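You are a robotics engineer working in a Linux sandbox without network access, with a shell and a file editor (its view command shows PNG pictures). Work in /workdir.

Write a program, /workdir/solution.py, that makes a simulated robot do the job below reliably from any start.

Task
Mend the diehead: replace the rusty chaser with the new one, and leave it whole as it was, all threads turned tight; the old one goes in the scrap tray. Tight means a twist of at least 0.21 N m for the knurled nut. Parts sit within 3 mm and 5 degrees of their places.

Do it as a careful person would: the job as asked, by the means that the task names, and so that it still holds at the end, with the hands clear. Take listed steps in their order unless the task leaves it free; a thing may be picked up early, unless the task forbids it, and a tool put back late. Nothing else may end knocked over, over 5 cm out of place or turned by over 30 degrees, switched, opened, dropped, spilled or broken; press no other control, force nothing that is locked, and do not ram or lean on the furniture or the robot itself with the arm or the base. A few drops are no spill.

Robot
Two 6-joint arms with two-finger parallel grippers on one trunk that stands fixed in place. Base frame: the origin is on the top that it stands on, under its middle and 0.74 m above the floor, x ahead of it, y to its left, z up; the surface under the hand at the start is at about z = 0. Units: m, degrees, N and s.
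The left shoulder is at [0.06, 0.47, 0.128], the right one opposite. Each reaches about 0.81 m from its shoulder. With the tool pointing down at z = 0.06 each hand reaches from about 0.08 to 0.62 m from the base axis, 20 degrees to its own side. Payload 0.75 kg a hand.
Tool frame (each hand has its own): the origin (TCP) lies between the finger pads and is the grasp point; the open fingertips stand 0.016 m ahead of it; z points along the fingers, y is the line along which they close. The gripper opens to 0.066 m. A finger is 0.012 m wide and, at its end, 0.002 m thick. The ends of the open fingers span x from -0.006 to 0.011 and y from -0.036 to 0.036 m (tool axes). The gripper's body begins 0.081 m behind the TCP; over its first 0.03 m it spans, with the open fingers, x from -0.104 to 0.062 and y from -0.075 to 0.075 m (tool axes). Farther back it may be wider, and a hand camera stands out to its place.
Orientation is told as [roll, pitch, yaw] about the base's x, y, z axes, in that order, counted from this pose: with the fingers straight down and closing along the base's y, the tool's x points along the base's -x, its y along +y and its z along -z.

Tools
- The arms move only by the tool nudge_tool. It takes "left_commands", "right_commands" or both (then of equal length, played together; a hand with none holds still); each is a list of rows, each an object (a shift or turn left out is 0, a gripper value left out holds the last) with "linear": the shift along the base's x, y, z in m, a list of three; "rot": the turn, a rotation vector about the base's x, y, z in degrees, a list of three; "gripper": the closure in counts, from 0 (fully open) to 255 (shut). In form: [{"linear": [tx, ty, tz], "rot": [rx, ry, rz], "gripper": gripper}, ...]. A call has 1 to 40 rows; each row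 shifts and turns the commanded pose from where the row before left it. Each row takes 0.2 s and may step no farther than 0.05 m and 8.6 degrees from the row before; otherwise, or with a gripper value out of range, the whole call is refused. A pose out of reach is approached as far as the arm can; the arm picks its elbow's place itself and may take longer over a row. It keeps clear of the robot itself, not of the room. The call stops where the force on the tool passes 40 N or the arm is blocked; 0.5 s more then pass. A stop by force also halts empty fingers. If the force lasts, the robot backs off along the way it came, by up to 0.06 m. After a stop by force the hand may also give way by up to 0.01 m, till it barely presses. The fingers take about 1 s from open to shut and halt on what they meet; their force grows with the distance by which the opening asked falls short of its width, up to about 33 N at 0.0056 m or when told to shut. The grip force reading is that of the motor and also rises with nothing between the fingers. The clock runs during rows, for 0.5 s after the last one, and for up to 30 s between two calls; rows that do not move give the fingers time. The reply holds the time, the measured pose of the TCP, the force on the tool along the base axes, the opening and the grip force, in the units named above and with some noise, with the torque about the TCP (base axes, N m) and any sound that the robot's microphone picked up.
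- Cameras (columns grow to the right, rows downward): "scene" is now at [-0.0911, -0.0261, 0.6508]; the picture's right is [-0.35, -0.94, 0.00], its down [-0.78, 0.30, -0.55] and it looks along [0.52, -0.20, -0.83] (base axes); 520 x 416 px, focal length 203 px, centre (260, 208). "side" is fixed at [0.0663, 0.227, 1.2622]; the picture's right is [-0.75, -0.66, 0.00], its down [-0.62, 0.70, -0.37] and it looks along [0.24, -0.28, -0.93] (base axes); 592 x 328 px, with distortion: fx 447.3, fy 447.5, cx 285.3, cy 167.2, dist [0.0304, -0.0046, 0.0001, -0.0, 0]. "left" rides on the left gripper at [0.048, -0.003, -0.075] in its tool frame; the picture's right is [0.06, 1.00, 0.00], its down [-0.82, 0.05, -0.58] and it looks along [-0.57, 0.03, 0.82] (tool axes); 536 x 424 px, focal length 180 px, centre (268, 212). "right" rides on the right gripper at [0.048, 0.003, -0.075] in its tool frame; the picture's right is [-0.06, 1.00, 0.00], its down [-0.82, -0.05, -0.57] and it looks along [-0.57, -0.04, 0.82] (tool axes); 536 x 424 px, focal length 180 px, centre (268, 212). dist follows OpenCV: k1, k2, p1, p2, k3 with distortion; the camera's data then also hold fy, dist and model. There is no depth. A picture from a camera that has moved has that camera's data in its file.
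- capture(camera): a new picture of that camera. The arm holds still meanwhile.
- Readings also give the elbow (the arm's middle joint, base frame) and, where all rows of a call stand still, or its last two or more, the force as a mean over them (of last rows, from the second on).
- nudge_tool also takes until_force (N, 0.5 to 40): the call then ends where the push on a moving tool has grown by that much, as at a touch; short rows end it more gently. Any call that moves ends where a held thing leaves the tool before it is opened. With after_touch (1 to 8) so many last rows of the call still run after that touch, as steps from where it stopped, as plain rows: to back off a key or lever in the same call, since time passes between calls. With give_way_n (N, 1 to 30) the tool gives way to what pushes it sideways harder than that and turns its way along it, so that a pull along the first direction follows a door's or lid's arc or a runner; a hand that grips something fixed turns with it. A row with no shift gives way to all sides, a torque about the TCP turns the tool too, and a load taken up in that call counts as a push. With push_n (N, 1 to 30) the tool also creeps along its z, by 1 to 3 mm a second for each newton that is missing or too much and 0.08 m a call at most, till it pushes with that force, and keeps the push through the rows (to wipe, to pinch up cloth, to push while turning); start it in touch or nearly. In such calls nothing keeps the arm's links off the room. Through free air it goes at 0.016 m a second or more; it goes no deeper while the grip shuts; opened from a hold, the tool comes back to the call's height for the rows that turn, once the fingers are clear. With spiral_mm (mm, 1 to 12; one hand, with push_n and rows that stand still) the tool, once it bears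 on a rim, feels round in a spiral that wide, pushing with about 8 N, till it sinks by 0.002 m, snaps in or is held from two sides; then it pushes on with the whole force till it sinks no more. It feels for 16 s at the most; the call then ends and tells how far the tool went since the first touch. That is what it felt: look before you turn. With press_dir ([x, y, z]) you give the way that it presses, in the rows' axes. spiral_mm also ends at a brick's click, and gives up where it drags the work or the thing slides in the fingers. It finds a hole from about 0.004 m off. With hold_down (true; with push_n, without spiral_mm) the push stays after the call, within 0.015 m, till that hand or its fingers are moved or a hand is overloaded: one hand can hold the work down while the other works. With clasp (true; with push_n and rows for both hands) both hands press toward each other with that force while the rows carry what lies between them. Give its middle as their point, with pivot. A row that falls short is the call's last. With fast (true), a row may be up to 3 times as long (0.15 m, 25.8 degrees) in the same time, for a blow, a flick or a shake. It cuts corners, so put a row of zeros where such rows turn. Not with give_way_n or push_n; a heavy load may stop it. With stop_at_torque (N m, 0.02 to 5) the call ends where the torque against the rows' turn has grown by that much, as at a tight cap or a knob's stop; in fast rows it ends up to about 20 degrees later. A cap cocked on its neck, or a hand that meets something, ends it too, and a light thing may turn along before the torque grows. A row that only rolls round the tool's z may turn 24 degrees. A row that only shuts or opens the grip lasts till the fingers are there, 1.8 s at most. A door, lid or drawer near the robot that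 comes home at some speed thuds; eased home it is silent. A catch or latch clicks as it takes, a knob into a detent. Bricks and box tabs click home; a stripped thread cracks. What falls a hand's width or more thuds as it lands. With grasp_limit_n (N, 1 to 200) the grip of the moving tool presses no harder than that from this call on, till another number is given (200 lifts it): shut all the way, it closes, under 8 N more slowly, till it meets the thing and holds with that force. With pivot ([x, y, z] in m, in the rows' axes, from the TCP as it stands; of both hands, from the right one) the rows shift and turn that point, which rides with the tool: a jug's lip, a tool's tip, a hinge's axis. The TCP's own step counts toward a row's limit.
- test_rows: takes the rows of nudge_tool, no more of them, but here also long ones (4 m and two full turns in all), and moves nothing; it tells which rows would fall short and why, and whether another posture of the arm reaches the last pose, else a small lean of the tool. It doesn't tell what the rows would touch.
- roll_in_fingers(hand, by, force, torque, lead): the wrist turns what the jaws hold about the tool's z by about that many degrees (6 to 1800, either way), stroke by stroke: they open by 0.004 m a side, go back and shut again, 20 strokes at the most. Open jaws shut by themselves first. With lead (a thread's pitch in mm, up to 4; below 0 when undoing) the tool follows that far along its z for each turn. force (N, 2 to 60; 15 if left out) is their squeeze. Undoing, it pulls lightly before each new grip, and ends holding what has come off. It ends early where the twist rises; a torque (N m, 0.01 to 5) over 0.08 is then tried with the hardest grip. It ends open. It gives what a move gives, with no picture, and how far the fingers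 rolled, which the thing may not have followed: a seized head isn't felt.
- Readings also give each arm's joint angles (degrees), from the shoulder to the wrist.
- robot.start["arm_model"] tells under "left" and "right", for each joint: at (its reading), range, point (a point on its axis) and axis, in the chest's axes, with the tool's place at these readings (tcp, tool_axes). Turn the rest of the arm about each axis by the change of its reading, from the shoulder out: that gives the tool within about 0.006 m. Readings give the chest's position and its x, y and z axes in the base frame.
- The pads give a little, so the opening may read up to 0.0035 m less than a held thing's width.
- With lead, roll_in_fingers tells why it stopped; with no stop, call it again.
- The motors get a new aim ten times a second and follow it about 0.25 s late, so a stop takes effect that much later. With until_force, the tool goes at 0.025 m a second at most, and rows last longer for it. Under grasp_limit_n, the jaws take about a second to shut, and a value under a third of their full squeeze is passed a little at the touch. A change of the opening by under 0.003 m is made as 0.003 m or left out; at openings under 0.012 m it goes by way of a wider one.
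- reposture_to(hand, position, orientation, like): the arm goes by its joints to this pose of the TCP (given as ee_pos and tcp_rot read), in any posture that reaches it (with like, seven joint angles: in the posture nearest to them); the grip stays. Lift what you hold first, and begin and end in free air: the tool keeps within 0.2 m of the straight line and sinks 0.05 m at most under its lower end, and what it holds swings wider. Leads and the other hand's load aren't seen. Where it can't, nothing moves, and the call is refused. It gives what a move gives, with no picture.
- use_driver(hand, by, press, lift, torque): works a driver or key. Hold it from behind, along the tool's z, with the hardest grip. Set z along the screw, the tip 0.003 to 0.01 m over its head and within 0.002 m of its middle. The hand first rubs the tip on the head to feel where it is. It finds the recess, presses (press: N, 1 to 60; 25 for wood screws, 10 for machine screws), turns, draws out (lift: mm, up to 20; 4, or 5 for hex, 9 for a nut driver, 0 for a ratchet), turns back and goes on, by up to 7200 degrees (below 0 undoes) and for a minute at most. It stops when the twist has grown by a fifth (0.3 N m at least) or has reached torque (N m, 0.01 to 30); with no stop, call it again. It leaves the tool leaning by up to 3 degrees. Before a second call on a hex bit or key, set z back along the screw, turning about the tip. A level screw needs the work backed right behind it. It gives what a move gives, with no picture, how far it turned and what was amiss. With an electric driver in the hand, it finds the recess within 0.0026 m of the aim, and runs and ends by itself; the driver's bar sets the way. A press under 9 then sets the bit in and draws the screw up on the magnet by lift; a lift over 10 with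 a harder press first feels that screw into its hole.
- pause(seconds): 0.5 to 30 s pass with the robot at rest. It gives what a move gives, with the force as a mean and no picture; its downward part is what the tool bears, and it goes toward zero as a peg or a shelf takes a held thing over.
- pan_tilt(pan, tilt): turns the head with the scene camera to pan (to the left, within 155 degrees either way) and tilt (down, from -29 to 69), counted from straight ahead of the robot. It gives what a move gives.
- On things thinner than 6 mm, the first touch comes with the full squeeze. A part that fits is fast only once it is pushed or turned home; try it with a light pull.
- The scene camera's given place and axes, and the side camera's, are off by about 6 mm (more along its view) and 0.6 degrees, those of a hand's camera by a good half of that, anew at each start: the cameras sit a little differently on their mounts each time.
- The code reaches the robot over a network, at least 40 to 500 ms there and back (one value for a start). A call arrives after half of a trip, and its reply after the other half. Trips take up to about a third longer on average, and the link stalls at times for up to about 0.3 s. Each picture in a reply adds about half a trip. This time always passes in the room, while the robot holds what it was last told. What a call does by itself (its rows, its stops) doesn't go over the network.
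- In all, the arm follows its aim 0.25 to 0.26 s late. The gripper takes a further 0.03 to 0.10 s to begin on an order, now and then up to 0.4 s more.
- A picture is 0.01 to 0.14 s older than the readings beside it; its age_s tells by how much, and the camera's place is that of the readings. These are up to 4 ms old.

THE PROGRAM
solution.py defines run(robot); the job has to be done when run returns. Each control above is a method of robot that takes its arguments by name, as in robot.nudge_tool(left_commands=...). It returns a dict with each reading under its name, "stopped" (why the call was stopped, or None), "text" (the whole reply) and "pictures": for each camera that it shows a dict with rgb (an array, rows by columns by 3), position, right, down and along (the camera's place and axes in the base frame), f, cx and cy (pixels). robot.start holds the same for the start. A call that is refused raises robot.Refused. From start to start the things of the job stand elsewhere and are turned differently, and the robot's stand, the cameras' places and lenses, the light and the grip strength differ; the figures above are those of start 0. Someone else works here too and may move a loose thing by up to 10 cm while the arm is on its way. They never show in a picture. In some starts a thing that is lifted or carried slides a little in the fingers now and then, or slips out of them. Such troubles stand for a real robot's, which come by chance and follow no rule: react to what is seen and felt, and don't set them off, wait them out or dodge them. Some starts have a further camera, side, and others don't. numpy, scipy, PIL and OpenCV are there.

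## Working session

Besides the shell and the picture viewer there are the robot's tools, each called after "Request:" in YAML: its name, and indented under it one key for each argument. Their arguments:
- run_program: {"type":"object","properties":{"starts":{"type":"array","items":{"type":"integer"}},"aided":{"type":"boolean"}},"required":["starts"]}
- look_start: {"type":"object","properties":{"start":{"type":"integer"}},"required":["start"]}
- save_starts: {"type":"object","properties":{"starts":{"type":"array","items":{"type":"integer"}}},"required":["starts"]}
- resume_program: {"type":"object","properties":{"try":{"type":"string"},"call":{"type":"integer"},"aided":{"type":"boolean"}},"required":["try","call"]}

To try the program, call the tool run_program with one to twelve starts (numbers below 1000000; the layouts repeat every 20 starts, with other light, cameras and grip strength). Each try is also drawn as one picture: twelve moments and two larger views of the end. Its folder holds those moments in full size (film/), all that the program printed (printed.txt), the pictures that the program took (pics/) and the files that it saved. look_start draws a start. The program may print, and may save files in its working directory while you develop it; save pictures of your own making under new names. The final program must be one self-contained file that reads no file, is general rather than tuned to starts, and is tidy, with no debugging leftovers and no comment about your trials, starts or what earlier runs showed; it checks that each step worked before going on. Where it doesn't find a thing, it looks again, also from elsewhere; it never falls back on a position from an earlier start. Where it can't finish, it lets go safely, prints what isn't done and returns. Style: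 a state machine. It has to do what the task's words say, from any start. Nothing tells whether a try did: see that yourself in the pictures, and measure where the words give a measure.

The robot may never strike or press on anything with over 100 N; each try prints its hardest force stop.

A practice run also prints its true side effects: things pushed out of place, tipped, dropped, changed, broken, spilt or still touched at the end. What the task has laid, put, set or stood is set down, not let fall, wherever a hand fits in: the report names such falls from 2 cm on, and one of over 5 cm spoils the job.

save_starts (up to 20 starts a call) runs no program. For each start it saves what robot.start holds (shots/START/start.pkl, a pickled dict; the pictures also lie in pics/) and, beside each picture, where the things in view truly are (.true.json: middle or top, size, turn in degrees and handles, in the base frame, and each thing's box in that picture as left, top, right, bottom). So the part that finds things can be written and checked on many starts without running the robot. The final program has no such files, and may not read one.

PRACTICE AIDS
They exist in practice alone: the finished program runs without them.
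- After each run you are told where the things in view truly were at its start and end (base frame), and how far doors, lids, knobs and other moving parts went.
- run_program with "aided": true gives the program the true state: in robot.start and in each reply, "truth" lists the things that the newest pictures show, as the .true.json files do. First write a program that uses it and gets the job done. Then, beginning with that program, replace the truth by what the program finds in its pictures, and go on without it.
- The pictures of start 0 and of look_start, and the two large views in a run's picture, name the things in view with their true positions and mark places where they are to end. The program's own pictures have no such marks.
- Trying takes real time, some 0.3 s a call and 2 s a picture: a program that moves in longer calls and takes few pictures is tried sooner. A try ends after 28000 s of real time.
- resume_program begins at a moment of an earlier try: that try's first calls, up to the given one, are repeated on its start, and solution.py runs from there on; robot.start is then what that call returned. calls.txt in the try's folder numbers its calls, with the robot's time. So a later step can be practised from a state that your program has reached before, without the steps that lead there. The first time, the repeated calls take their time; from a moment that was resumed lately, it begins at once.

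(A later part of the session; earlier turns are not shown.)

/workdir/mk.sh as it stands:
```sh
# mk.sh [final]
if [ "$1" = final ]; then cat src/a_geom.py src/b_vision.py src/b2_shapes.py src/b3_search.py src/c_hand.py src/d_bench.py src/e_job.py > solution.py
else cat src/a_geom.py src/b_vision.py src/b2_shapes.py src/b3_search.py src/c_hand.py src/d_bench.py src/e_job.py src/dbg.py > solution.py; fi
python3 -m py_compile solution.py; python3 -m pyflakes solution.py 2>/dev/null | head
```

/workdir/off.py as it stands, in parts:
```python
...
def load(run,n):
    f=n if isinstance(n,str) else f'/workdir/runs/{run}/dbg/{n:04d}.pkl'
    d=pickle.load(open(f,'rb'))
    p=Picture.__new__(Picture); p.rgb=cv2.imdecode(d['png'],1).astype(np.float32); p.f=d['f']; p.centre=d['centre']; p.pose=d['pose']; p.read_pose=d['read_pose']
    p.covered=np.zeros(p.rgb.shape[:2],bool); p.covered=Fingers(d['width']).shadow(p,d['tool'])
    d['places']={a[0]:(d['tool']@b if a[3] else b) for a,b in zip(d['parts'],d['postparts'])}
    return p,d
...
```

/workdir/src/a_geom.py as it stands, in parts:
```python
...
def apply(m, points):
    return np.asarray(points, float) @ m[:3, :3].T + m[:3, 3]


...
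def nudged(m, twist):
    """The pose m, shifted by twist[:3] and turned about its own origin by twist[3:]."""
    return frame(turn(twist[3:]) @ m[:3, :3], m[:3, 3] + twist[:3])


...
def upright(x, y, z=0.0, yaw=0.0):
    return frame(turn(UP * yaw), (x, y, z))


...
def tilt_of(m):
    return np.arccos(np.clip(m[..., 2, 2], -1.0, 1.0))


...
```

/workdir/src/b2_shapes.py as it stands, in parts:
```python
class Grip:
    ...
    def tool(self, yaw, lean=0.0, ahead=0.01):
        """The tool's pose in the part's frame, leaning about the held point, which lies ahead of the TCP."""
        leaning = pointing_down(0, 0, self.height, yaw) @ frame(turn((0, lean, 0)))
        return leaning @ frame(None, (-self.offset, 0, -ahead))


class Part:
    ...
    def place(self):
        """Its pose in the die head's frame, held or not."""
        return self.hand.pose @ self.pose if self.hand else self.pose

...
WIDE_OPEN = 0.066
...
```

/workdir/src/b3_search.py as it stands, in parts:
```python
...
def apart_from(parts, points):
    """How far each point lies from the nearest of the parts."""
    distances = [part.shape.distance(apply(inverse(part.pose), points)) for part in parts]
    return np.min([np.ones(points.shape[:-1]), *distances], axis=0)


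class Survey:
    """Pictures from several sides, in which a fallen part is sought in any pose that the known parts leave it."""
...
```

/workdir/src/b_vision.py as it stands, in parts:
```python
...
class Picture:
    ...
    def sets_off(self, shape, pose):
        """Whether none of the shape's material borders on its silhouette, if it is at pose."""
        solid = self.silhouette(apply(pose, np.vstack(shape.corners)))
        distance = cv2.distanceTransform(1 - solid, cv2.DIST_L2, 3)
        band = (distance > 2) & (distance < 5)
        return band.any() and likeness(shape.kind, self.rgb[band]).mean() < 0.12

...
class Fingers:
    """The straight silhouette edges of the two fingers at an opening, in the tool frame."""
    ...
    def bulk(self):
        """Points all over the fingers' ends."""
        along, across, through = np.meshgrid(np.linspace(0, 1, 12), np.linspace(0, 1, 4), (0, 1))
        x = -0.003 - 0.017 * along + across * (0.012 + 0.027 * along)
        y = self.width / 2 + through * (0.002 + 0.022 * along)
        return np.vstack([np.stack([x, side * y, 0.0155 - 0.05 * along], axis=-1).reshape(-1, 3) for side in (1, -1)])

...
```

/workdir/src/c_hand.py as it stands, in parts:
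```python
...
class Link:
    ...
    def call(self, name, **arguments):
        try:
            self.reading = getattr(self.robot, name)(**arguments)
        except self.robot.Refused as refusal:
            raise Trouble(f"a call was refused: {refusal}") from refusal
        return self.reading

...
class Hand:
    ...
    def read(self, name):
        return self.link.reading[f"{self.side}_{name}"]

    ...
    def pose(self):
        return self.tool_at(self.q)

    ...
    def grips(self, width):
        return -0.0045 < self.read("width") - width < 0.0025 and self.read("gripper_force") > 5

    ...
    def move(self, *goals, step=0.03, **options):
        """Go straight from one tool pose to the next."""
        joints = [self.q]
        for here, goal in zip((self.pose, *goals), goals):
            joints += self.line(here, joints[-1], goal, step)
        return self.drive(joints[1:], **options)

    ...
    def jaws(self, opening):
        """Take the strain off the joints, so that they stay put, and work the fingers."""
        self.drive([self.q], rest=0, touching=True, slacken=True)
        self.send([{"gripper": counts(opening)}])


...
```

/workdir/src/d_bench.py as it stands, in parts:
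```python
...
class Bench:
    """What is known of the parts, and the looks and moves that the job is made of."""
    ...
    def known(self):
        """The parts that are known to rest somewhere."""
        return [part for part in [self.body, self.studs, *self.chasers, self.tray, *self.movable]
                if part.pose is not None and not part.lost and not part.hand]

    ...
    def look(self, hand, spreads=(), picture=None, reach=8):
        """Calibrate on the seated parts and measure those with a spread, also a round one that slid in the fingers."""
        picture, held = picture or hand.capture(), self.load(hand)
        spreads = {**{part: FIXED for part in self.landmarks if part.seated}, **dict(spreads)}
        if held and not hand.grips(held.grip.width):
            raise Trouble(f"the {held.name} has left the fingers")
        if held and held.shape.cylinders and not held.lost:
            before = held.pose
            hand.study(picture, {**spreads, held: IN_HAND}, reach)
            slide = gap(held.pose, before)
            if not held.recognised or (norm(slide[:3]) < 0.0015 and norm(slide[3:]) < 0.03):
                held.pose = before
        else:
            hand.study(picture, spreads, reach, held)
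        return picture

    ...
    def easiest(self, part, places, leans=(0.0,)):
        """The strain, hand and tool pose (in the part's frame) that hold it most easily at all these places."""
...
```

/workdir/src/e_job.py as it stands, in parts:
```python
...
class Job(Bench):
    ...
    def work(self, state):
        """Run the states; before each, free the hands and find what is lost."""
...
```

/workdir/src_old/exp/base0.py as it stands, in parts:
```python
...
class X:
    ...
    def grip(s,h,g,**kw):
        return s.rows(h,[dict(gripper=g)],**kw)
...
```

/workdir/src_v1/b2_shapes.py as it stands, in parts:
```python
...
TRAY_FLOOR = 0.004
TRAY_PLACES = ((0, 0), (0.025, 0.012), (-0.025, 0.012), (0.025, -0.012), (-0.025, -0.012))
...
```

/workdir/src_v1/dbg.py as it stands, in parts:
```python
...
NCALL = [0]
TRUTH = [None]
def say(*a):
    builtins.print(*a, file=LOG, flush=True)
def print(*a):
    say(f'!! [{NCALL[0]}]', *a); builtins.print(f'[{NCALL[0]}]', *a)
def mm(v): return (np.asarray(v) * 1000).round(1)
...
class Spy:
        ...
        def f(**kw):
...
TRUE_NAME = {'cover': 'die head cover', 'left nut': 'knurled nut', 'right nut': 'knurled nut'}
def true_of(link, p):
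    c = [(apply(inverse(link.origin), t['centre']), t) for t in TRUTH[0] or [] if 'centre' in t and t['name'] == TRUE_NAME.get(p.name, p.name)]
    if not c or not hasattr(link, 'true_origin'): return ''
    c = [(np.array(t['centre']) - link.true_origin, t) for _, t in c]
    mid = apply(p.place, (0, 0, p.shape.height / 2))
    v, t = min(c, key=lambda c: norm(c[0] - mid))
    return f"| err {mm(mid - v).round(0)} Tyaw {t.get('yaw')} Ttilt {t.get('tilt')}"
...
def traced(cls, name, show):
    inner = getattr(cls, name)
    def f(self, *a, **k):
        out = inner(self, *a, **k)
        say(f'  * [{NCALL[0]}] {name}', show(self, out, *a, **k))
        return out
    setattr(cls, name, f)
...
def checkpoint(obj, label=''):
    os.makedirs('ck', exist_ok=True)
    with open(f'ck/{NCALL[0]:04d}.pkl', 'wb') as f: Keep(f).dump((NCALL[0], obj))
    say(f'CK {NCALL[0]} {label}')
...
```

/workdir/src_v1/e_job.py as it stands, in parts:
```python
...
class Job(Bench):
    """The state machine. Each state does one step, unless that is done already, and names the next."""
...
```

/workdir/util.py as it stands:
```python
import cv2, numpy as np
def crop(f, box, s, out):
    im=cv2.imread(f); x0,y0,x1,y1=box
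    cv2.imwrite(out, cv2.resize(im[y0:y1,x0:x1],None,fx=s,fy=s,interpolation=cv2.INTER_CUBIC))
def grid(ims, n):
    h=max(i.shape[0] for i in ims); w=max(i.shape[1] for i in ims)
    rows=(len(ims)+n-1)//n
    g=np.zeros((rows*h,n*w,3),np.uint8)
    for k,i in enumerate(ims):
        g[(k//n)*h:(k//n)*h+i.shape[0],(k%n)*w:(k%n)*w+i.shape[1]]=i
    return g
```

```bash
cd /workdir && cat src/e_job.py src/dbg.py; cat lg.sh show.py off.py
```

```text
# ---------------------------------------------------------------- the job

class Job(Bench):
    """The state machine. Each state does one step, unless that is done already, and names the next."""

    def find_die_head(self):
        for hand in self.hands:
            self.retire(hand)
        for pan in (0, 20, -20):
            self.link.call("pan_tilt", pan=pan, tilt=60)
            picture = self.link.capture("scene")
            for cover in picture.search(COVER, (0.3, 0.0), 0.3, self.cover.seat[2, 3], 0.003):
                origins = [upright(*cover[:2, 3], 0, yaw) for yaw in np.radians(np.arange(-90, 90))]
                scores = [picture.fitness(BODY, origin, 0.005)
                          + sum(picture.fitness(NUT, origin @ nut.seat, 0.005) for nut in self.nuts) / 4
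                          for origin in origins]
                if max(scores) > 0.5:
                    self.link.origin = origins[np.argmax(scores)]
                    return "calibrate"
        raise Trouble("the die head can't be seen")

    def calibrate(self):
        for hand in self.hands:
            hand.forget()
            self.overlook(hand, np.zeros(3), 0.2)
            picture = hand.capture()
            for cover in picture.search(COVER, (0, 0), 0.07, self.cover.seat[2, 3])[:1]:
                hand.align(picture, self.cover.seat[:3, 3], cover[:3, 3])
            self.look(hand, picture=picture, reach=16)
            for height, swing in ((0.17, 1.6), (0.15, -1.6), (0.17, 0.0)):
                self.overlook(hand, np.zeros(3), height, swing)
                self.look(hand, reach=12)
            if not (self.cover.recognised and self.body.recognised):
                raise Trouble(f"the {hand.side} camera doesn't recognise the die head")
        self.new.lost = self.tray.lost = True
        return "remove_guide"

    def take_off(self, part):
        if part.seated:
            self.fetch(part, [part.pose])
            self.park(part)

    def remove_guide(self):
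        self.take_off(self.guide)
        return "remove_nuts"

    def remove_nuts(self):
        for nut in self.nuts:
            if nut.seated:
                self.unscrew(nut)
                self.park(nut)
        return "remove_cover"

    def remove_cover(self):
        self.take_off(self.cover)
        return "find_rusty_chaser"

    def find_rusty_chaser(self):
        for hand, swing in product(self.nearest_hands(np.zeros(3)), SWINGS):
            self.overlook(hand, np.zeros(3), 0.14, swing)
            picture = self.look(hand)
            rust = [picture.material("rust", apply(slot, RUSTY_CHASER.borders(0.003)[:1])).mean() for slot in SLOTS]
            if max(rust) > sorted(rust)[-2] + 0.3:
                self.rusty.pose = self.rusty.seat = self.new.seat = self.chasers.pop(np.argmax(rust)).seat
                self.rusty.seated = True
                return "scrap_rusty_chaser"
        raise Trouble("no chaser looks rusty")

    def scrap_rusty_chaser(self):
        if not self.rusty.done:
            tray = self.tray.pose
            goal = self.fetch(self.rusty, [tray @ upright(x, y, TRAY_FLOOR, yaw) for x, y in TRAY_PLACES
                                           for yaw in (0, np.pi / 2)])
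            hand = self.rusty.hand
            self.travel(hand, hand.within_reach(raised(goal, 0.08) @ inverse(self.rusty.pose)))
            self.expect(hand, self.tray, 0.03)
            self.set_down(self.rusty, self.tray.pose @ inverse(tray) @ goal)
            self.rusty.done = True
        return "find_teeth"

    def greyness(self, end):
        """How grey (1) rather than green (0) the new chaser's -x end looks if it stands at the pose end.

        The plain end mirrors the mat, the teeth mirror the room. An end that is out of sight gives 0.5.
        """
        views = [(hand, end @ upright(0, 0, 0, swing) @ pointing_down(-0.045, 0, 0.105))
                 for swing in (0.0, 0.5, -0.5) for hand in self.nearest_hands(end[:3, 3])]
        for hand, view in views:
            if hand.strain(view) < np.inf:
                self.travel(hand, view, WIDE_OPEN)
                before = self.new.pose
                self.expect(hand, self.new, 0.02)
                y, z = np.meshgrid(np.linspace(-0.004, 0.004, 9), np.linspace(0.01, 0.026, 12))
                face = apply(self.new.pose @ inverse(before) @ end, np.dstack([np.full_like(y, -0.018), y, z]))
                picture = hand.capture()
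                red, green, _ = sample(picture.rgb, picture.project(face)).mean(axis=(0, 1))
                return float(ramp(red / (green + 1), 0.68, 0.92))
        return 0.5

    def find_teeth(self):
        for _ in range(3):
            if self.new.oriented or self.new.seated:
                return "fit_new_chaser"
            grey = [self.greyness(self.new.pose @ upright(0, 0, 0, yaw)) for yaw in (0, np.pi)]
            if max(grey) - min(grey) > 0.3:
                self.new.pose = self.new.pose @ upright(0, 0, 0, np.pi * np.argmax(grey))
                self.new.oriented = True
            else:
                self.relay(self.new, self.nearest_hands(self.new.seat[:3, 3])[0])
        raise Trouble("the new chaser's teeth can't be made out")

    def refit(self, part, lead=0.0):
        """Put a part into its seat, unless a look shows it there."""
        if not (part.seated and self.check_seat(part)):
            if part.lost:
                raise Trouble(f"the {part.name} isn't in its seat")
            self.take_off(part)
            self.fetch(part, [part.seat])
            self.insert(part, lead)
        part.done = True

    def fit_new_chaser(self):
        if not self.new.done:
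            if not self.new.oriented:
                self.take_off(self.new)
                return "find_teeth"
            self.refit(self.new, lead=0.0015)
        return "fit_cover"

    def fit_cover(self):
        if not self.cover.done:
            self.refit(self.cover)
        return "fit_nuts"

    def fit_nuts(self):
        for nut in self.nuts:
            if nut.done:
                continue
            if nut.seated:
                self.unscrew(nut)
            else:
                self.fetch(nut, [nut.seat @ upright(0, 0, 0, yaw) for yaw in (0, np.pi)])
            hand = self.start_thread(nut)
            self.screw_down(nut, hand)
            if not self.sits(hand, nut):
                raise Trouble(f"the {nut.name} is tight before it is down")
            nut.done = True
        return "fit_guide"

    def fit_guide(self):
        self.refit(self.guide)
        return "inspect"

    def inspect(self):
        """Look once more at all that is in sight, and go back for what isn't right."""
        for part in [self.guide, *self.nuts]:
            part.done = self.check_seat(part) or self.check_seat(part)
        hand = self.nearest_hands(self.tray.middle)[0]
        self.overlook(hand, self.tray.middle, 0.15)
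        self.expect(hand, self.tray, 0.03)
        if not (self.sight(hand, self.rusty, 0.03) or self.confirm(self.rusty)):
            self.rusty.lost, self.rusty.done = True, False
        return "withdraw" if all(part.done for part in self.movable) else "scrap_rusty_chaser"

    def withdraw(self):
        for hand in self.hands:
            self.retire(hand)
        return "finished"

    def free_hands(self):
        """Set down what a hand still holds after a trouble, or note that it is lost."""
        for hand in self.hands:
            held = self.load(hand)
            if held and not hand.grips(held.grip.width):
                held.pose, held.hand, held.lost = held.place, None, True
            elif held in self.nuts and held.near_seat:
                self.leave_on_stud(held)
            elif held:
                hand.move(raised(hand.pose, 0.025), step=0.005)
                self.park(held)
            elif hand.read("gripper_force") > 5:
                hand.jaws(hand.read("width") + 0.014)

    def give_up(self):
        """Lower what is still held till it touches, let go, withdraw, and tell what isn't done."""
        for hand in self.hands:
            with suppress(Trouble):
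                held = self.load(hand)
                if held:
                    hand.move(raised(hand.pose, -held.place[2, 3]), step=0.004, touching=True, until_force=15)
                hand.jaws(WIDE_OPEN)
                self.retire(hand)
        for part in self.movable:
            if not part.done:
                goal = "in the scrap tray" if part is self.rusty else "fitted to the mended die head"
                print(f"Not done: the {part.name} isn't {goal}.")

    def work(self, state):
        """Run the states; before each, free the hands and find what is lost."""
        attempts = Counter()
        while state != "finished":
            attempts[state] += 1
            if attempts[state] > 10:
                self.give_up()
                return
            try:
                self.free_hands()
                for part in [self.tray, *self.movable]:
                    if part.lost:
                        self.locate(part)
                state = getattr(self, state)()
            except (Trouble, np.linalg.LinAlgError) as trouble:
                print(f"{state}: {trouble}")
        print("Done: the new chaser is in, the die head is whole and the rusty chaser is in the scrap tray.")


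def run(robot):
    Job(robot).work("find_die_head")

# ---- development only
import pickle, os, sys, time, traceback, builtins
np.set_printoptions(precision=4, suppress=True, linewidth=200)
LOG = open('dbg.txt', 'w')
NCALL = [0]
TRUTH = [None]
def say(*a):
    builtins.print(*a, file=LOG, flush=True)
def print(*a):
    say(f'!! [{NCALL[0]}]', *a); builtins.print(f'[{NCALL[0]}]', *a)
def mm(v): return (np.asarray(v) * 1000).round(1)
def brief(r, h):
    return f"t={r['t']} {h[0]} {r[h+'_ee_pos']} {r[h+'_tcp_rot']} F{r[h+'_contact_force']} M{r[h+'_moment']} w={r[h+'_width']} g={r[h+'_gripper_force']}"
class Spy:
    def __init__(s, robot):
        s.r = robot; s.start = robot.start; s.Refused = robot.Refused
    def __getattr__(s, name):
        def f(**kw):
            NCALL[0] += 1
            r = getattr(s.r, name)(**kw)
            if name == 'capture':
                TRUTH[0] = r.get('truth', None)
                return r
            h = kw.get('hand') or ('left' if 'left_commands' in kw else 'right')
            o = {k: v for k, v in kw.items() if not k.endswith('commands') and k != 'hand'}
            say(f'  [{NCALL[0]}]', name[:5], len(kw.get(h + '_commands', [])), o or '', brief(r, h))
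            if r['stopped']: say(f'  STOP [{NCALL[0]}]', r['stopped'], r[h+'_contact_force'], r[h+'_moment'])
            for l in r['text'].split('\n'):
                if l and not l.startswith(('t:', 'left_', 'right_', 'chest', 'head pan', 'stops so far', 'left joints allow', 'right joints allow', 'Stopped', 'stopped')): say('     >>', l[:200])
            return r
        return f
def draw(picture, parts, spreads, scale=2):
    im = cv2.resize(np.clip(picture.rgb[:, :, ::-1], 0, 255).astype(np.uint8), None, fx=scale, fy=scale, interpolation=cv2.INTER_CUBIC)
    for p in parts:
        pl = p.place
        pts = apply(pl, p.shape.edges(apply(inverse(pl), picture.pose[:3, 3]))[0])
        for u in picture.project(pts):
            if abs(u).max() < 2000: cv2.circle(im, tuple(np.round((u + .5) * scale - .5).astype(int)), 1, (255, 255, 0) if p not in spreads else (255, 0, 255), -1)
    return im
TRUE_NAME = {'cover': 'die head cover', 'left nut': 'knurled nut', 'right nut': 'knurled nut'}
def true_of(link, p):
    c = [(apply(inverse(link.origin), t['centre']), t) for t in TRUTH[0] or [] if 'centre' in t and t['name'] == TRUE_NAME.get(p.name, p.name)]
    if not c or not hasattr(link, 'true_origin'): return ''
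    c = [(np.array(t['centre']) - link.true_origin, t) for _, t in c]
    mid = apply(p.place, (0, 0, p.shape.height / 2))
    v, t = min(c, key=lambda c: norm(c[0] - mid))
    return f"| err {mm(mid - v).round(0)} Tyaw {t.get('yaw')} Ttilt {t.get('tilt')}"
_study = Hand.study
def study(self, picture, spreads, reach):
    parts = list(spreads)
    before = self.pose; pre = dict(state=self.state.copy(), cov=self.cov.copy(), parts=[(p.name, p.pose.copy(), spreads.get(p), bool(p.hand)) for p in parts])
    old = {p: p.pose for p in parts}
    _study(self, picture, spreads, reach); spreads = [p for p in spreads if spreads[p].any()]
    d = gap(self.pose, before)
    say(f'  [{NCALL[0]}] look {self.side[0]}', mm(self.pose[:3, 3]).round(0), 'd', mm(d[:3]), np.degrees(d[3:]).round(1), ' '.join(f'{p.name.replace(" ", "")[:5]}:{p.matched}/{p.shown}' for p in parts))
    for p in spreads:
        w = p.place; e = gap(p.pose, old[p])
        if p.hand: say('       held', p.name, 'slide', mm(e[:3]), np.degrees(e[3:]).round(1), true_of(self.link, p))
        else: say('       ', p.name, mm(w[:3, 3]), np.degrees(w[:2, 2]).round(1) if tilt_of(w) > 1e-3 else '', 'yaw %.1f' % np.degrees(yaw_of(w)), true_of(self.link, p))
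    os.makedirs('dbg', exist_ok=True)
    cv2.imwrite(f'dbg/{NCALL[0]:04d}.jpg', draw(picture, parts, spreads), [cv2.IMWRITE_JPEG_QUALITY, 70])
    pickle.dump(dict(pre, side=self.side, origin=self.link.origin, png=cv2.imencode('.jpg', np.clip(picture.rgb, 0, 255).astype(np.uint8), [cv2.IMWRITE_JPEG_QUALITY, 97, cv2.IMWRITE_JPEG_SAMPLING_FACTOR, cv2.IMWRITE_JPEG_SAMPLING_FACTOR_444])[1], f=picture.f, centre=picture.centre, pose=picture.pose, read_pose=picture.read_pose, q=picture.q, mount=picture.mount, tool=self.pose, width=self.read('width'), truth=TRUTH[0], post=self.state, postparts=[p.pose for p in parts]), open(f'dbg/{NCALL[0]:04d}.pkl', 'wb'))
Hand.study = study
_settle = Hand.settle
def settle(self, goal, *a, **k):
    n = NCALL[0]; _settle(self, goal, *a, **k); e = gap(self.pose, goal)
    say('  settle', NCALL[0] - n, mm(e[:3]), np.degrees(e[3:]).round(1))
Hand.settle = settle
DRIVES = []
_drive = Hand.drive
def drive(self, joints, **k):
    q0, a0 = self.q, self.aim.copy()
    try: return _drive(self, joints, **k)
    finally: DRIVES.append(dict(n=NCALL[0], side=self.side, q0=q0, a0=a0, joints=np.array(joints), q1=self.q, a1=self.aim.copy(), k=k, w=self.read('width'), g=self.read('gripper_force'), F=self.read('contact_force'), stopped=self.link.reading['stopped']))
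Hand.drive = drive
_spin = Hand.spin
def spin(self, angle, **k):
    a, r = self.pose, self.roll; out = _spin(self, angle, **k)
    say('  spin %.0f/%.0f' % (np.degrees(self.roll - r), np.degrees(angle)), 'drift', mm(self.pose[:3, 3] - a[:3, 3]), 'lean', np.degrees(self.pose[:2, 2]).round(1), 'twist %.2f' % self.twist)
    return out
Hand.spin = spin
def traced(cls, name, show):
    inner = getattr(cls, name)
    def f(self, *a, **k):
        out = inner(self, *a, **k)
        say(f'  * [{NCALL[0]}] {name}', show(self, out, *a, **k))
        return out
    setattr(cls, name, f)
def tip_at(self, out, tip, *a, **k): return str(mm(apply(self.pose, tip))) + str(np.degrees(self.pose[:2, 2]).round(1)) + str(self.read('contact_force'))
traced(Hand, 'dip', tip_at); traced(Hand, 'wiggle', tip_at)
traced(Bench, 'spot', lambda s, o, part, hands: f'{part.name} base {mm((s.link.origin @ o)[:2, 3])} yaw {np.degrees(yaw_of(o)):.0f}')
traced(Bench, 'hold', lambda s, o, part, hand, tool: f'{part.name} {hand.side} {mm(part.pose[:3, 3])} {np.degrees(part.pose[:2, 2]).round(1)} w={hand.read("width")} g={hand.read("gripper_force")} q={np.degrees(hand.q).round(0)}')
traced(Bench, 'sits', lambda s, o, hand, part: f'{part.name} {o}')
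traced(Bench, 'confirm', lambda s, o, part: f'{part.name} {o} {mm(part.pose[:2, 3])}')
traced(Bench, 'locate', lambda s, o, part: f'{part.name}')
traced(Job, 'end_shine', lambda s, o, end: o)
class Quit(Exception): pass
_locate = Bench.locate
def locate(self, part):
    if part.pose is not None and part is not self.tray:
        checkpoint((self, 'AFTER'), 'lost ' + part.name)
        hand = self.nearest_hands(part.pose[:3, 3])[0]
        self.overlook(hand, part.pose[:3, 3], 0.17, 0.0); self.look(hand)
        ts = [t for t in TRUTH[0] or [] if t['name'] == TRUE_NAME.get(part.name, part.name)]
        print('LOST', part.name, 'last', mm(part.pose[:2, 3]).round(0), [(mm(np.array(t['centre']) - self.link.true_origin).round(0).tolist(), t['yaw'], t['tilt']) for t in ts])
        if any(t['tilt'] > 20 for t in ts):
            for swing in (1.2, 2.4, -1.2, -2.4):
                self.overlook(hand, part.pose[:3, 3], 0.16, swing); self.look(hand)
            raise Quit('toppled')
    _locate(self, part)
Bench.locate = locate
_let_go = Bench.let_go
def let_go(self, part, pose):
    e = gap(part.place, pose); say('  * let_go', part.name, mm(e[:3]), np.degrees(e[3:]).round(1), part.hand.read('contact_force')); _let_go(self, part, pose)
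Bench.let_go = let_go

class Keep(pickle.Pickler):
    def persistent_id(s, o):
        if isinstance(o, Spy): return 'robot'
        if isinstance(o, (type, Shape, Grip)):
            for k, v in globals().items():
                if v is o and getattr(o, '__module__', None) == __name__: return k
class Load(pickle.Unpickler):
    def persistent_load(s, k): return s.robot if k == 'robot' else globals()[k]
def checkpoint(obj, label=''):
    os.makedirs('ck', exist_ok=True)
    with open(f'ck/{NCALL[0]:04d}.pkl', 'wb') as f: Keep(f).dump((NCALL[0], obj))
    say(f'CK {NCALL[0]} {label}')
def restore(robot):
    if robot.start['t'] == 0: return None
    with open(open('/workdir/resume.txt').read().strip(), 'rb') as f:
        u = Load(f); u.robot = robot; NCALL[0], obj = u.load()
    return obj
def stated(name):
    inner = getattr(Job, name)
    def f(self):
        checkpoint((self, name), f'{name} t={self.link.reading["t"]} cpu={time.process_time():.0f}')
        return inner(self)
    setattr(Job, name, f)
for _n in list(vars(Job)):
    if _n.startswith(('find_', 'calib', 'remove_', 'scrap_', 'fit_', 'withdraw', 'inspect')): stated(_n)
def run(robot):
    spy = Spy(robot)
    job, state = restore(spy) or (Job(spy), 'find_die_head')
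    if robot.start['t'] == 0:
        for t in robot.start.get('truth') or []:
            if t['name'] == 'die head cover': job.link.true_origin = np.array([*t['centre'][:2], 0])
    try:
        out = job.work(state)
    except Quit as e:
        out = str(e)
    except Exception:
        out = 'CRASH ' + traceback.format_exc()[-900:]
    pickle.dump(DRIVES, open('drives.pkl', 'wb'))
    print('END', out, 't=%.0f' % job.link.reading['t'], 'cpu=%.0f' % time.process_time())
# lg.sh run from to [all]: the log of a run without the plain moves
R=runs/$1
awk -v lo=${2:-0} -v hi=${3:-99999} '{ if (match($0,/\[[0-9]+\] /) && RSTART<12) n=substr($0,RSTART+1,RLENGTH-3)+0; if (n>=lo && n<=hi) print }' $R/dbg.txt > /tmp/lg.txt
if [ "$4" = all ]; then cat /tmp/lg.txt; elif [ "$4" = look ]; then grep -v '^  \[[0-9]*\] nudge' /tmp/lg.txt; else grep -v -e '^  \[[0-9]*\] nudge' -e '^  \[[0-9]*\] look' -e '^  settle' -e '^  spin' -e '^        [a-z]' -e 'hold .* nut' /tmp/lg.txt; fi | cut -c1-${W:-170}
import sys,glob
from util import *
# show.py run n1,n2.. [cols] [x0,y0,x1,y1] [scale]
run=glob.glob(f'runs/{sys.argv[1]}')[0]
fs=sorted(glob.glob(run+'/dbg/*.jpg'))
a=sys.argv[2]
if '-' in a:
    lo,hi=map(int,a.split('-')); fs=[f for f in fs if lo<=int(f[-8:-4])<=hi]
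else: fs=[f'{run}/dbg/{int(k):04d}.jpg' for k in a.split(',')]
cols=int(sys.argv[3]) if len(sys.argv)>3 else 3
box=[2*int(v) for v in sys.argv[4].split(',')] if len(sys.argv)>4 else [268,0,804,560]
sc=float(sys.argv[5]) if len(sys.argv)>5 else 1
ims=[]
for f in fs:
    im=cv2.imread(f)[box[1]:box[3],box[0]:box[2]].copy()
    if sc!=1: im=cv2.resize(im,None,fx=sc,fy=sc,interpolation=cv2.INTER_AREA if sc<1 else cv2.INTER_CUBIC)
    cv2.putText(im,f[-8:-4],(4,16),0,0.6,(0,255,255),2); ims.append(im)
cv2.imwrite('v/a.png',grid(ims,cols))
import pickle,glob,sys
from util import grid
exec(''.join(open(f'/workdir/src/{n}.py').read() for n in('a_geom','b_vision','b2_shapes','b3_search','c_hand','d_bench','e_job')))
np.set_printoptions(precision=2,suppress=True,linewidth=200)
SH={'die head':BODY,'cover':COVER,'pipe guide':GUIDE,'left nut':NUT,'right nut':NUT,'rusty chaser':RUSTY_CHASER,'new chaser':NEW_CHASER,'scrap tray':TRAY}
def load(run,n):
    f=n if isinstance(n,str) else f'/workdir/runs/{run}/dbg/{n:04d}.pkl'
    d=pickle.load(open(f,'rb'))
    p=Picture.__new__(Picture); p.rgb=cv2.imdecode(d['png'],1).astype(np.float32); p.f=d['f']; p.centre=d['centre']; p.pose=d['pose']; p.read_pose=d['read_pose']
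    p.covered=np.zeros(p.rgb.shape[:2],bool); p.covered=Fingers(d['width']).shadow(p,d['tool'])
    d['places']={a[0]:(d['tool']@b if a[3] else b) for a,b in zip(d['parts'],d['postparts'])}
    return p,d
def save(ims,cols): cv2.imwrite('/workdir/v/a.png',grid([np.clip(i[:,:,::-1],0,255).astype(np.uint8) for i in ims],cols))
```

```bash
cd /workdir && sed -i 's/hand.study(picture, spreads, reach, held)/hand.study(picture, spreads, reach)/' src/d_bench.py && sed -i 's/NEW_CHASER/CHASER/' off.py && python3 - <<'E'
s=open('src/dbg.py').read()
a=s.index("traced(Job, 'end_shine'"); b=s.index("_let_go = Bench.let_go")
new='''traced(Job, 'greyness', lambda s, o, end: o)
def posed(s, part): return f'{part.name} mid {mm(part.middle).round(0)} tilt {np.degrees(tilt_of(part.place)):.0f} z {part.place[:3, 2].round(2)} x {part.place[:3, 0].round(2)} seated {part.seated} ' + true_of(s.link, part)
traced(Bench, 'examine', lambda s, o, part: f'{o} ' + posed(s, part))
traced(Bench, 'seek', lambda s, o, part: posed(s, part))
traced(Bench, 'plan_rescue', lambda s, o, part: f'{o[0].side} grip {part.grips.index(o[1])} slant {180 - np.degrees(tilt_of(part.pose @ o[2])):.0f} -> place {mm(o[3][:3, 3]).round(0)} tilt {np.degrees(tilt_of(o[3])):.0f} slant {180 - np.degrees(tilt_of(o[3] @ o[2])):.0f}')
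_find = Survey.find
def find(self, centre, radius):
    t = time.process_time(); self.fits = []
    out = _find(self, centre, radius)
    say(f'  * [{NCALL[0]}] survey {self.shape.kind} cpu {time.process_time() - t:.1f} n={len(out)}', *self.fits)
    return out
Survey.find = find
_refine = Survey.refine
def refine(self, spot):
    o = _refine(self, spot)
    self.fits.append(f'{mm((o[0] @ self.shape.middle)[:3, 3]).round(0)} t{np.degrees(tilt_of(o[0])):.0f} s{o[1]:.2f} f{o[2]:.2f} o{np.mean([p.sets_off(self.shape, o[0]) for p, _ in self.views]):.1f};')
    return o
Survey.refine = refine
_locate = Bench.locate
def locate(self, part):
    if part.pose is not None and part is not self.tray:
        checkpoint((self, self.state_name), 'lost ' + part.name)
        ts = [t for t in TRUTH[0] or [] if t['name'] == TRUE_NAME.get(part.name, part.name)]
        print('LOST', part.name, 'last', mm(part.pose[:2, 3]).round(0), [(mm(np.array(t['centre']) - self.link.true_origin).round(0).tolist(), t['yaw'], t['tilt']) for t in ts])
    _locate(self, part)
Bench.locate = locate

# fault injection: the fingers are opened while a part is carried
STRESS = eval(open('/workdir/stress.txt').read()) if os.path.exists('/workdir/stress.txt') else {}
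class Quit(Exception): pass
def maybe_drop(self, part, moment):
    plan = getattr(self, 'plan', None)
    if plan and plan[0][:3] == (self.state_name, part.name, moment):
        _, _, _, shift, rot = plan.pop(0)
        hand = part.hand
        hand.move(nudged(hand.pose, np.r_[shift, np.radians(rot)]), step=0.01)
        print('INJECTED drop of', part.name, mm(part.middle).round(0))
        hand.jaws(min(WIDE_OPEN, part.grip.opening + 0.01)); self.link.call('pause', seconds=1.0); hand.jaws(0.0)
        self.dropped = True
_lift = Bench.lift
def lift(self, part, height):
    _lift(self, part, height); maybe_drop(self, part, 'lift')
    if not part.hand.grips(part.grip.width): self.look(part.hand)
Bench.lift = lift
'''
s=s[:a]+new+s[b:]
s=s.replace('''        if isinstance(o, (type, Shape, Grip)):
            for k, v in globals().items():
                if v is o and getattr(o, '__module__', None) == __name__: return k''','''        if isinstance(o, (type, Shape, Grip, list)):
            for k, v in globals().items():
                if v is o and (getattr(o, '__module__', None) == __name__ or k.endswith('_GRIPS')): return k
                if k.endswith('_GRIPS') and any(g is o for g in v): return f'{k}[{v.index(o)}]'
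''')
s=s.replace("else globals()[k]","else eval(k, globals())")
s=s.replace('''    def f(self):
        checkpoint((self, name), f'{name} t={self.link.reading["t"]} cpu={time.process_time():.0f}')
''','''    def f(self):
        self.state_name = name
        checkpoint((self, name), f'{name} t={self.link.reading["t"]} cpu={time.process_time():.0f}')
        if getattr(self, 'dropped', False) and not self.plan and STRESS.get('quit'): raise Quit('recovered')
''')
s=s.replace('''    try:
        out = job.work(state)''','''    key = round(robot.start['left_ee_pos'][0], 4) if robot.start['t'] == 0 else 'resume'
    say('key', key)
    if key in STRESS: job.plan = list(STRESS[key])
    try:
        out = job.work(state)''')
open('src/dbg.py','w').write(s)
E
sh mk.sh; ls; ls shots | head -30
```

```text
D.pkl
__pycache__
an1.py
an2.py
an3.py
an4.py
fr.py
lg.sh
mk.sh
off.py
pics
raw.py
resume.txt
runs
shots
show.py
solution.py
src
src_old
src_v1
start0
t1.py
t10.py
t2.py
t3.py
t4.py
t5.py
t6.py
t7.py
t8.py
t9.py
tri.py
util.py
v
vis0.py
vis1.py
0
1
10
11
12
13
14
15
16
17
18
19
2
3
4
5
6
7
8
9
```

```bash
cd /workdir && cat > t11.py <<'E'
from off import *
st=pickle.load(open('shots/0/start.pkl','rb'))
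class R: start=st; Refused=Exception
job=Job(R); job.link.origin=upright(0.33,0.03)
def cl(tool,grip,part):
    points = apply(tool, np.vstack([Fingers(grip.opening).bulk(), GRIPPER_BODY]))
    others=[o for o in job.known() if o is not part]
    d={o.name:round(1000*apart_from([o],points).min(),1) for o in others}
    return round(points[:,2].min()*1000,1), sorted(d.items(),key=lambda kv:kv[1])[:2]
def test(part,place):
    print(part.name,[ (int(np.degrees(y)),)+cl(place@part.grip.tool(y),part.grip,part) for y in part.grip.yaws[:7]])
    print('   ',job.easiest(part,[place])[:2])
test(job.guide,job.guide.seat); job.guide.pose=upright(0,0.3)
test(job.nuts[0],job.nuts[0].seat); test(job.nuts[1],job.nuts[1].seat)
for n,y in zip(job.nuts,(.2,-.2)): n.pose=upright(0,y)
test(job.nuts[0],job.nuts[0].pose)
test(job.cover,job.cover.seat); job.cover.pose=upright(0.1,0.3); test(job.cover,job.cover.pose)
job.rusty.pose=job.chasers.pop(1).seat
test(job.rusty,job.rusty.pose)
job.tray.pose=upright(0,-0.3)
for x,y in TRAY_PLACES[:3]:
    for yaw in (0,np.pi/2): test(job.rusty,job.tray.pose@upright(x,y,TRAY_FLOOR,yaw))
E
python3 t11.py; python3 - <<'E'
import pickle
for k in range(20):
    s=pickle.load(open(f'/workdir/shots/{k}/start.pkl','rb')); print(k,s['left_ee_pos'],end='; ')
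E
```

```text
pipe guide [(90, np.float64(83.5), [('cover', np.float64(7.0)), ('chaser', np.float64(23.5))]), (-90, np.float64(83.5), [('cover', np.float64(7.0)), ('chaser', np.float64(23.5))])]
    (0.1342507181893597, <off.Hand object at 0x7f27978ecad0>)
left nut [(0, np.float64(86.5), [('cover', np.float64(5.5)), ('studs and bolts', np.float64(20.0))]), (29, np.float64(86.5), [('cover', np.float64(5.5)), ('studs and bolts', np.float64(20.0))]), (59, np.float64(86.5), [('cover', np.float64(5.5)), ('studs and bolts', np.float64(20.0))]), (90, np.float64(86.5), [('cover', np.float64(15.8)), ('studs and bolts', np.float64(20.0))]), (119, np.float64(86.5), [('cover', np.float64(5.5)), ('studs and bolts', np.float64(20.0))]), (150, np.float64(86.5), [('cover', np.float64(5.5)), ('studs and bolts', np.float64(20.0))]), (180, np.float64(86.5), [('cover', np.float64(5.5)), ('studs and bolts', np.float64(20.0))])]
    (0.0, <off.Hand object at 0x7f27978ecad0>)
right nut [(0, np.float64(86.5), [('cover', np.float64(5.5)), ('studs and bolts', np.float64(20.0))]), (29, np.float64(86.5), [('cover', np.float64(5.5)), ('studs and bolts', np.float64(20.0))]), (59, np.float64(86.5), [('cover', np.float64(10.0)), ('studs and bolts', np.float64(20.0))]), (90, np.float64(86.5), [('cover', np.float64(19.1)), ('studs and bolts', np.float64(20.0))]), (119, np.float64(86.5), [('cover', np.float64(10.0)), ('studs and bolts', np.float64(20.0))]), (150, np.float64(86.5), [('cover', np.float64(5.5)), ('studs and bolts', np.float64(20.0))]), (180, np.float64(86.5), [('cover', np.float64(5.5)), ('studs and bolts', np.float64(20.0))])]
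    (0.3894567782028002, <off.Hand object at 0x7f27a8f334d0>)
left nut [(0, np.float64(20.5), [('pipe guide', np.float64(33.2)), ('cover', np.float64(62.0))]), (29, np.float64(20.5), [('pipe guide', np.float64(31.5)), ('cover', np.float64(45.5))]), (59, np.float64(20.5), [('pipe guide', np.float64(42.5)), ('cover', np.float64(49.1))]), (90, np.float64(20.5), [('pipe guide', np.float64(58.5)), ('cover', np.float64(74.0))]), (119, np.float64(20.5), [('pipe guide', np.float64(42.5)), ('cover', np.float64(49.1))]), (150, np.float64(20.5), [('pipe guide', np.float64(31.5)), ('cover', np.float64(45.5))]), (180, np.float64(20.5), [('pipe guide', np.float64(33.2)), ('cover', np.float64(62.0))])]
    (0.0, <off.Hand object at 0x7f27978ecad0>)
cover [(90, np.float64(69.5), [('chaser', np.float64(10.7)), ('die head', np.float64(23.5))]), (-90, np.float64(69.5), [('chaser', np.float64(13.5)), ('die head', np.float64(23.5))])]
    (0.08098108066733528, <off.Hand object at 0x7f27978ecad0>)
cover [(90, np.float64(9.5), [('pipe guide', np.float64(22.4)), ('left nut', np.float64(60.0))]), (-90, np.float64(9.5), [('pipe guide', np.float64(22.4)), ('left nut', np.float64(60.0))])]
    (0.0, <off.Hand object at 0x7f27978ecad0>)
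rusty chaser [(180, np.float64(49.5), [('studs and bolts', np.float64(2.8)), ('die head', np.float64(3.5))]), (0, np.float64(49.5), [('studs and bolts', np.float64(2.8)), ('die head', np.float64(3.5))])]
    (0.0, <off.Hand object at 0x7f27978ecad0>)
rusty chaser [(180, np.float64(23.5), [('scrap tray', np.float64(19.5)), ('right nut', np.float64(48.3))]), (0, np.float64(23.5), [('scrap tray', np.float64(19.5)), ('right nut', np.float64(48.3))])]
    (0.0, <off.Hand object at 0x7f27a8f334d0>)
rusty chaser [(180, np.float64(23.5), [('scrap tray', np.float64(19.5)), ('right nut', np.float64(70.2))]), (0, np.float64(23.5), [('scrap tray', np.float64(19.5)), ('right nut', np.float64(63.3))])]
    (0.0, <off.Hand object at 0x7f27a8f334d0>)
rusty chaser [(180, np.float64(23.5), [('scrap tray', np.float64(12.0)), ('right nut', np.float64(36.2))]), (0, np.float64(23.5), [('scrap tray', np.float64(12.0)), ('right nut', np.float64(37.0))])]
    (0.0, <off.Hand object at 0x7f27a8f334d0>)
rusty chaser [(180, np.float64(23.5), [('scrap tray', np.float64(14.0)), ('right nut', np.float64(58.2))]), (0, np.float64(23.5), [('scrap tray', np.float64(14.0)), ('right nut', np.float64(51.3))])]
    (0.0, <off.Hand object at 0x7f27a8f334d0>)
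rusty chaser [(180, np.float64(23.5), [('scrap tray', np.float64(12.0)), ('right nut', np.float64(37.0))]), (0, np.float64(23.5), [('scrap tray', np.float64(12.0)), ('right nut', np.float64(36.2))])]
    (0.0, <off.Hand object at 0x7f27a8f334d0>)
rusty chaser [(180, np.float64(23.5), [('scrap tray', np.float64(14.0)), ('right nut', np.float64(58.2))]), (0, np.float64(23.5), [('scrap tray', np.float64(14.0)), ('right nut', np.float64(51.3))])]
    (0.0, <off.Hand object at 0x7f27a8f334d0>)
0 [0.3403, 0.0905, 0.241]; 1 [0.3239, 0.1383, 0.2417]; 2 [0.3339, 0.1104, 0.2411]; 3 [0.282, 0.2146, 0.3149]; 4 [0.267, 0.1095, 0.2848]; 5 [0.3069, 0.1754, 0.2421]; 6 [0.3363, 0.1052, 0.2412]; 7 [0.3037, 0.1804, 0.2425]; 8 [0.3085, 0.1726, 0.2881]; 9 [0.3044, 0.1794, 0.2838]; 10 [0.3075, 0.1729, 0.2423]; 11 [0.2987, 0.1894, 0.3045]; 12 [0.3258, 0.1333, 0.2417]; 13 [0.306, 0.1761, 0.2421]; 14 [0.3217, 0.1449, 0.2419]; 15 [0.2875, 0.0188, 0.2409]; 16 [0.3297, 0.1244, 0.2421]; 17 [0.2775, 0.0796, 0.2762]; 18 [0.4278, 0.3766, 0.2419]; 19 [0.2775, 0.2203, 0.317]; 
```

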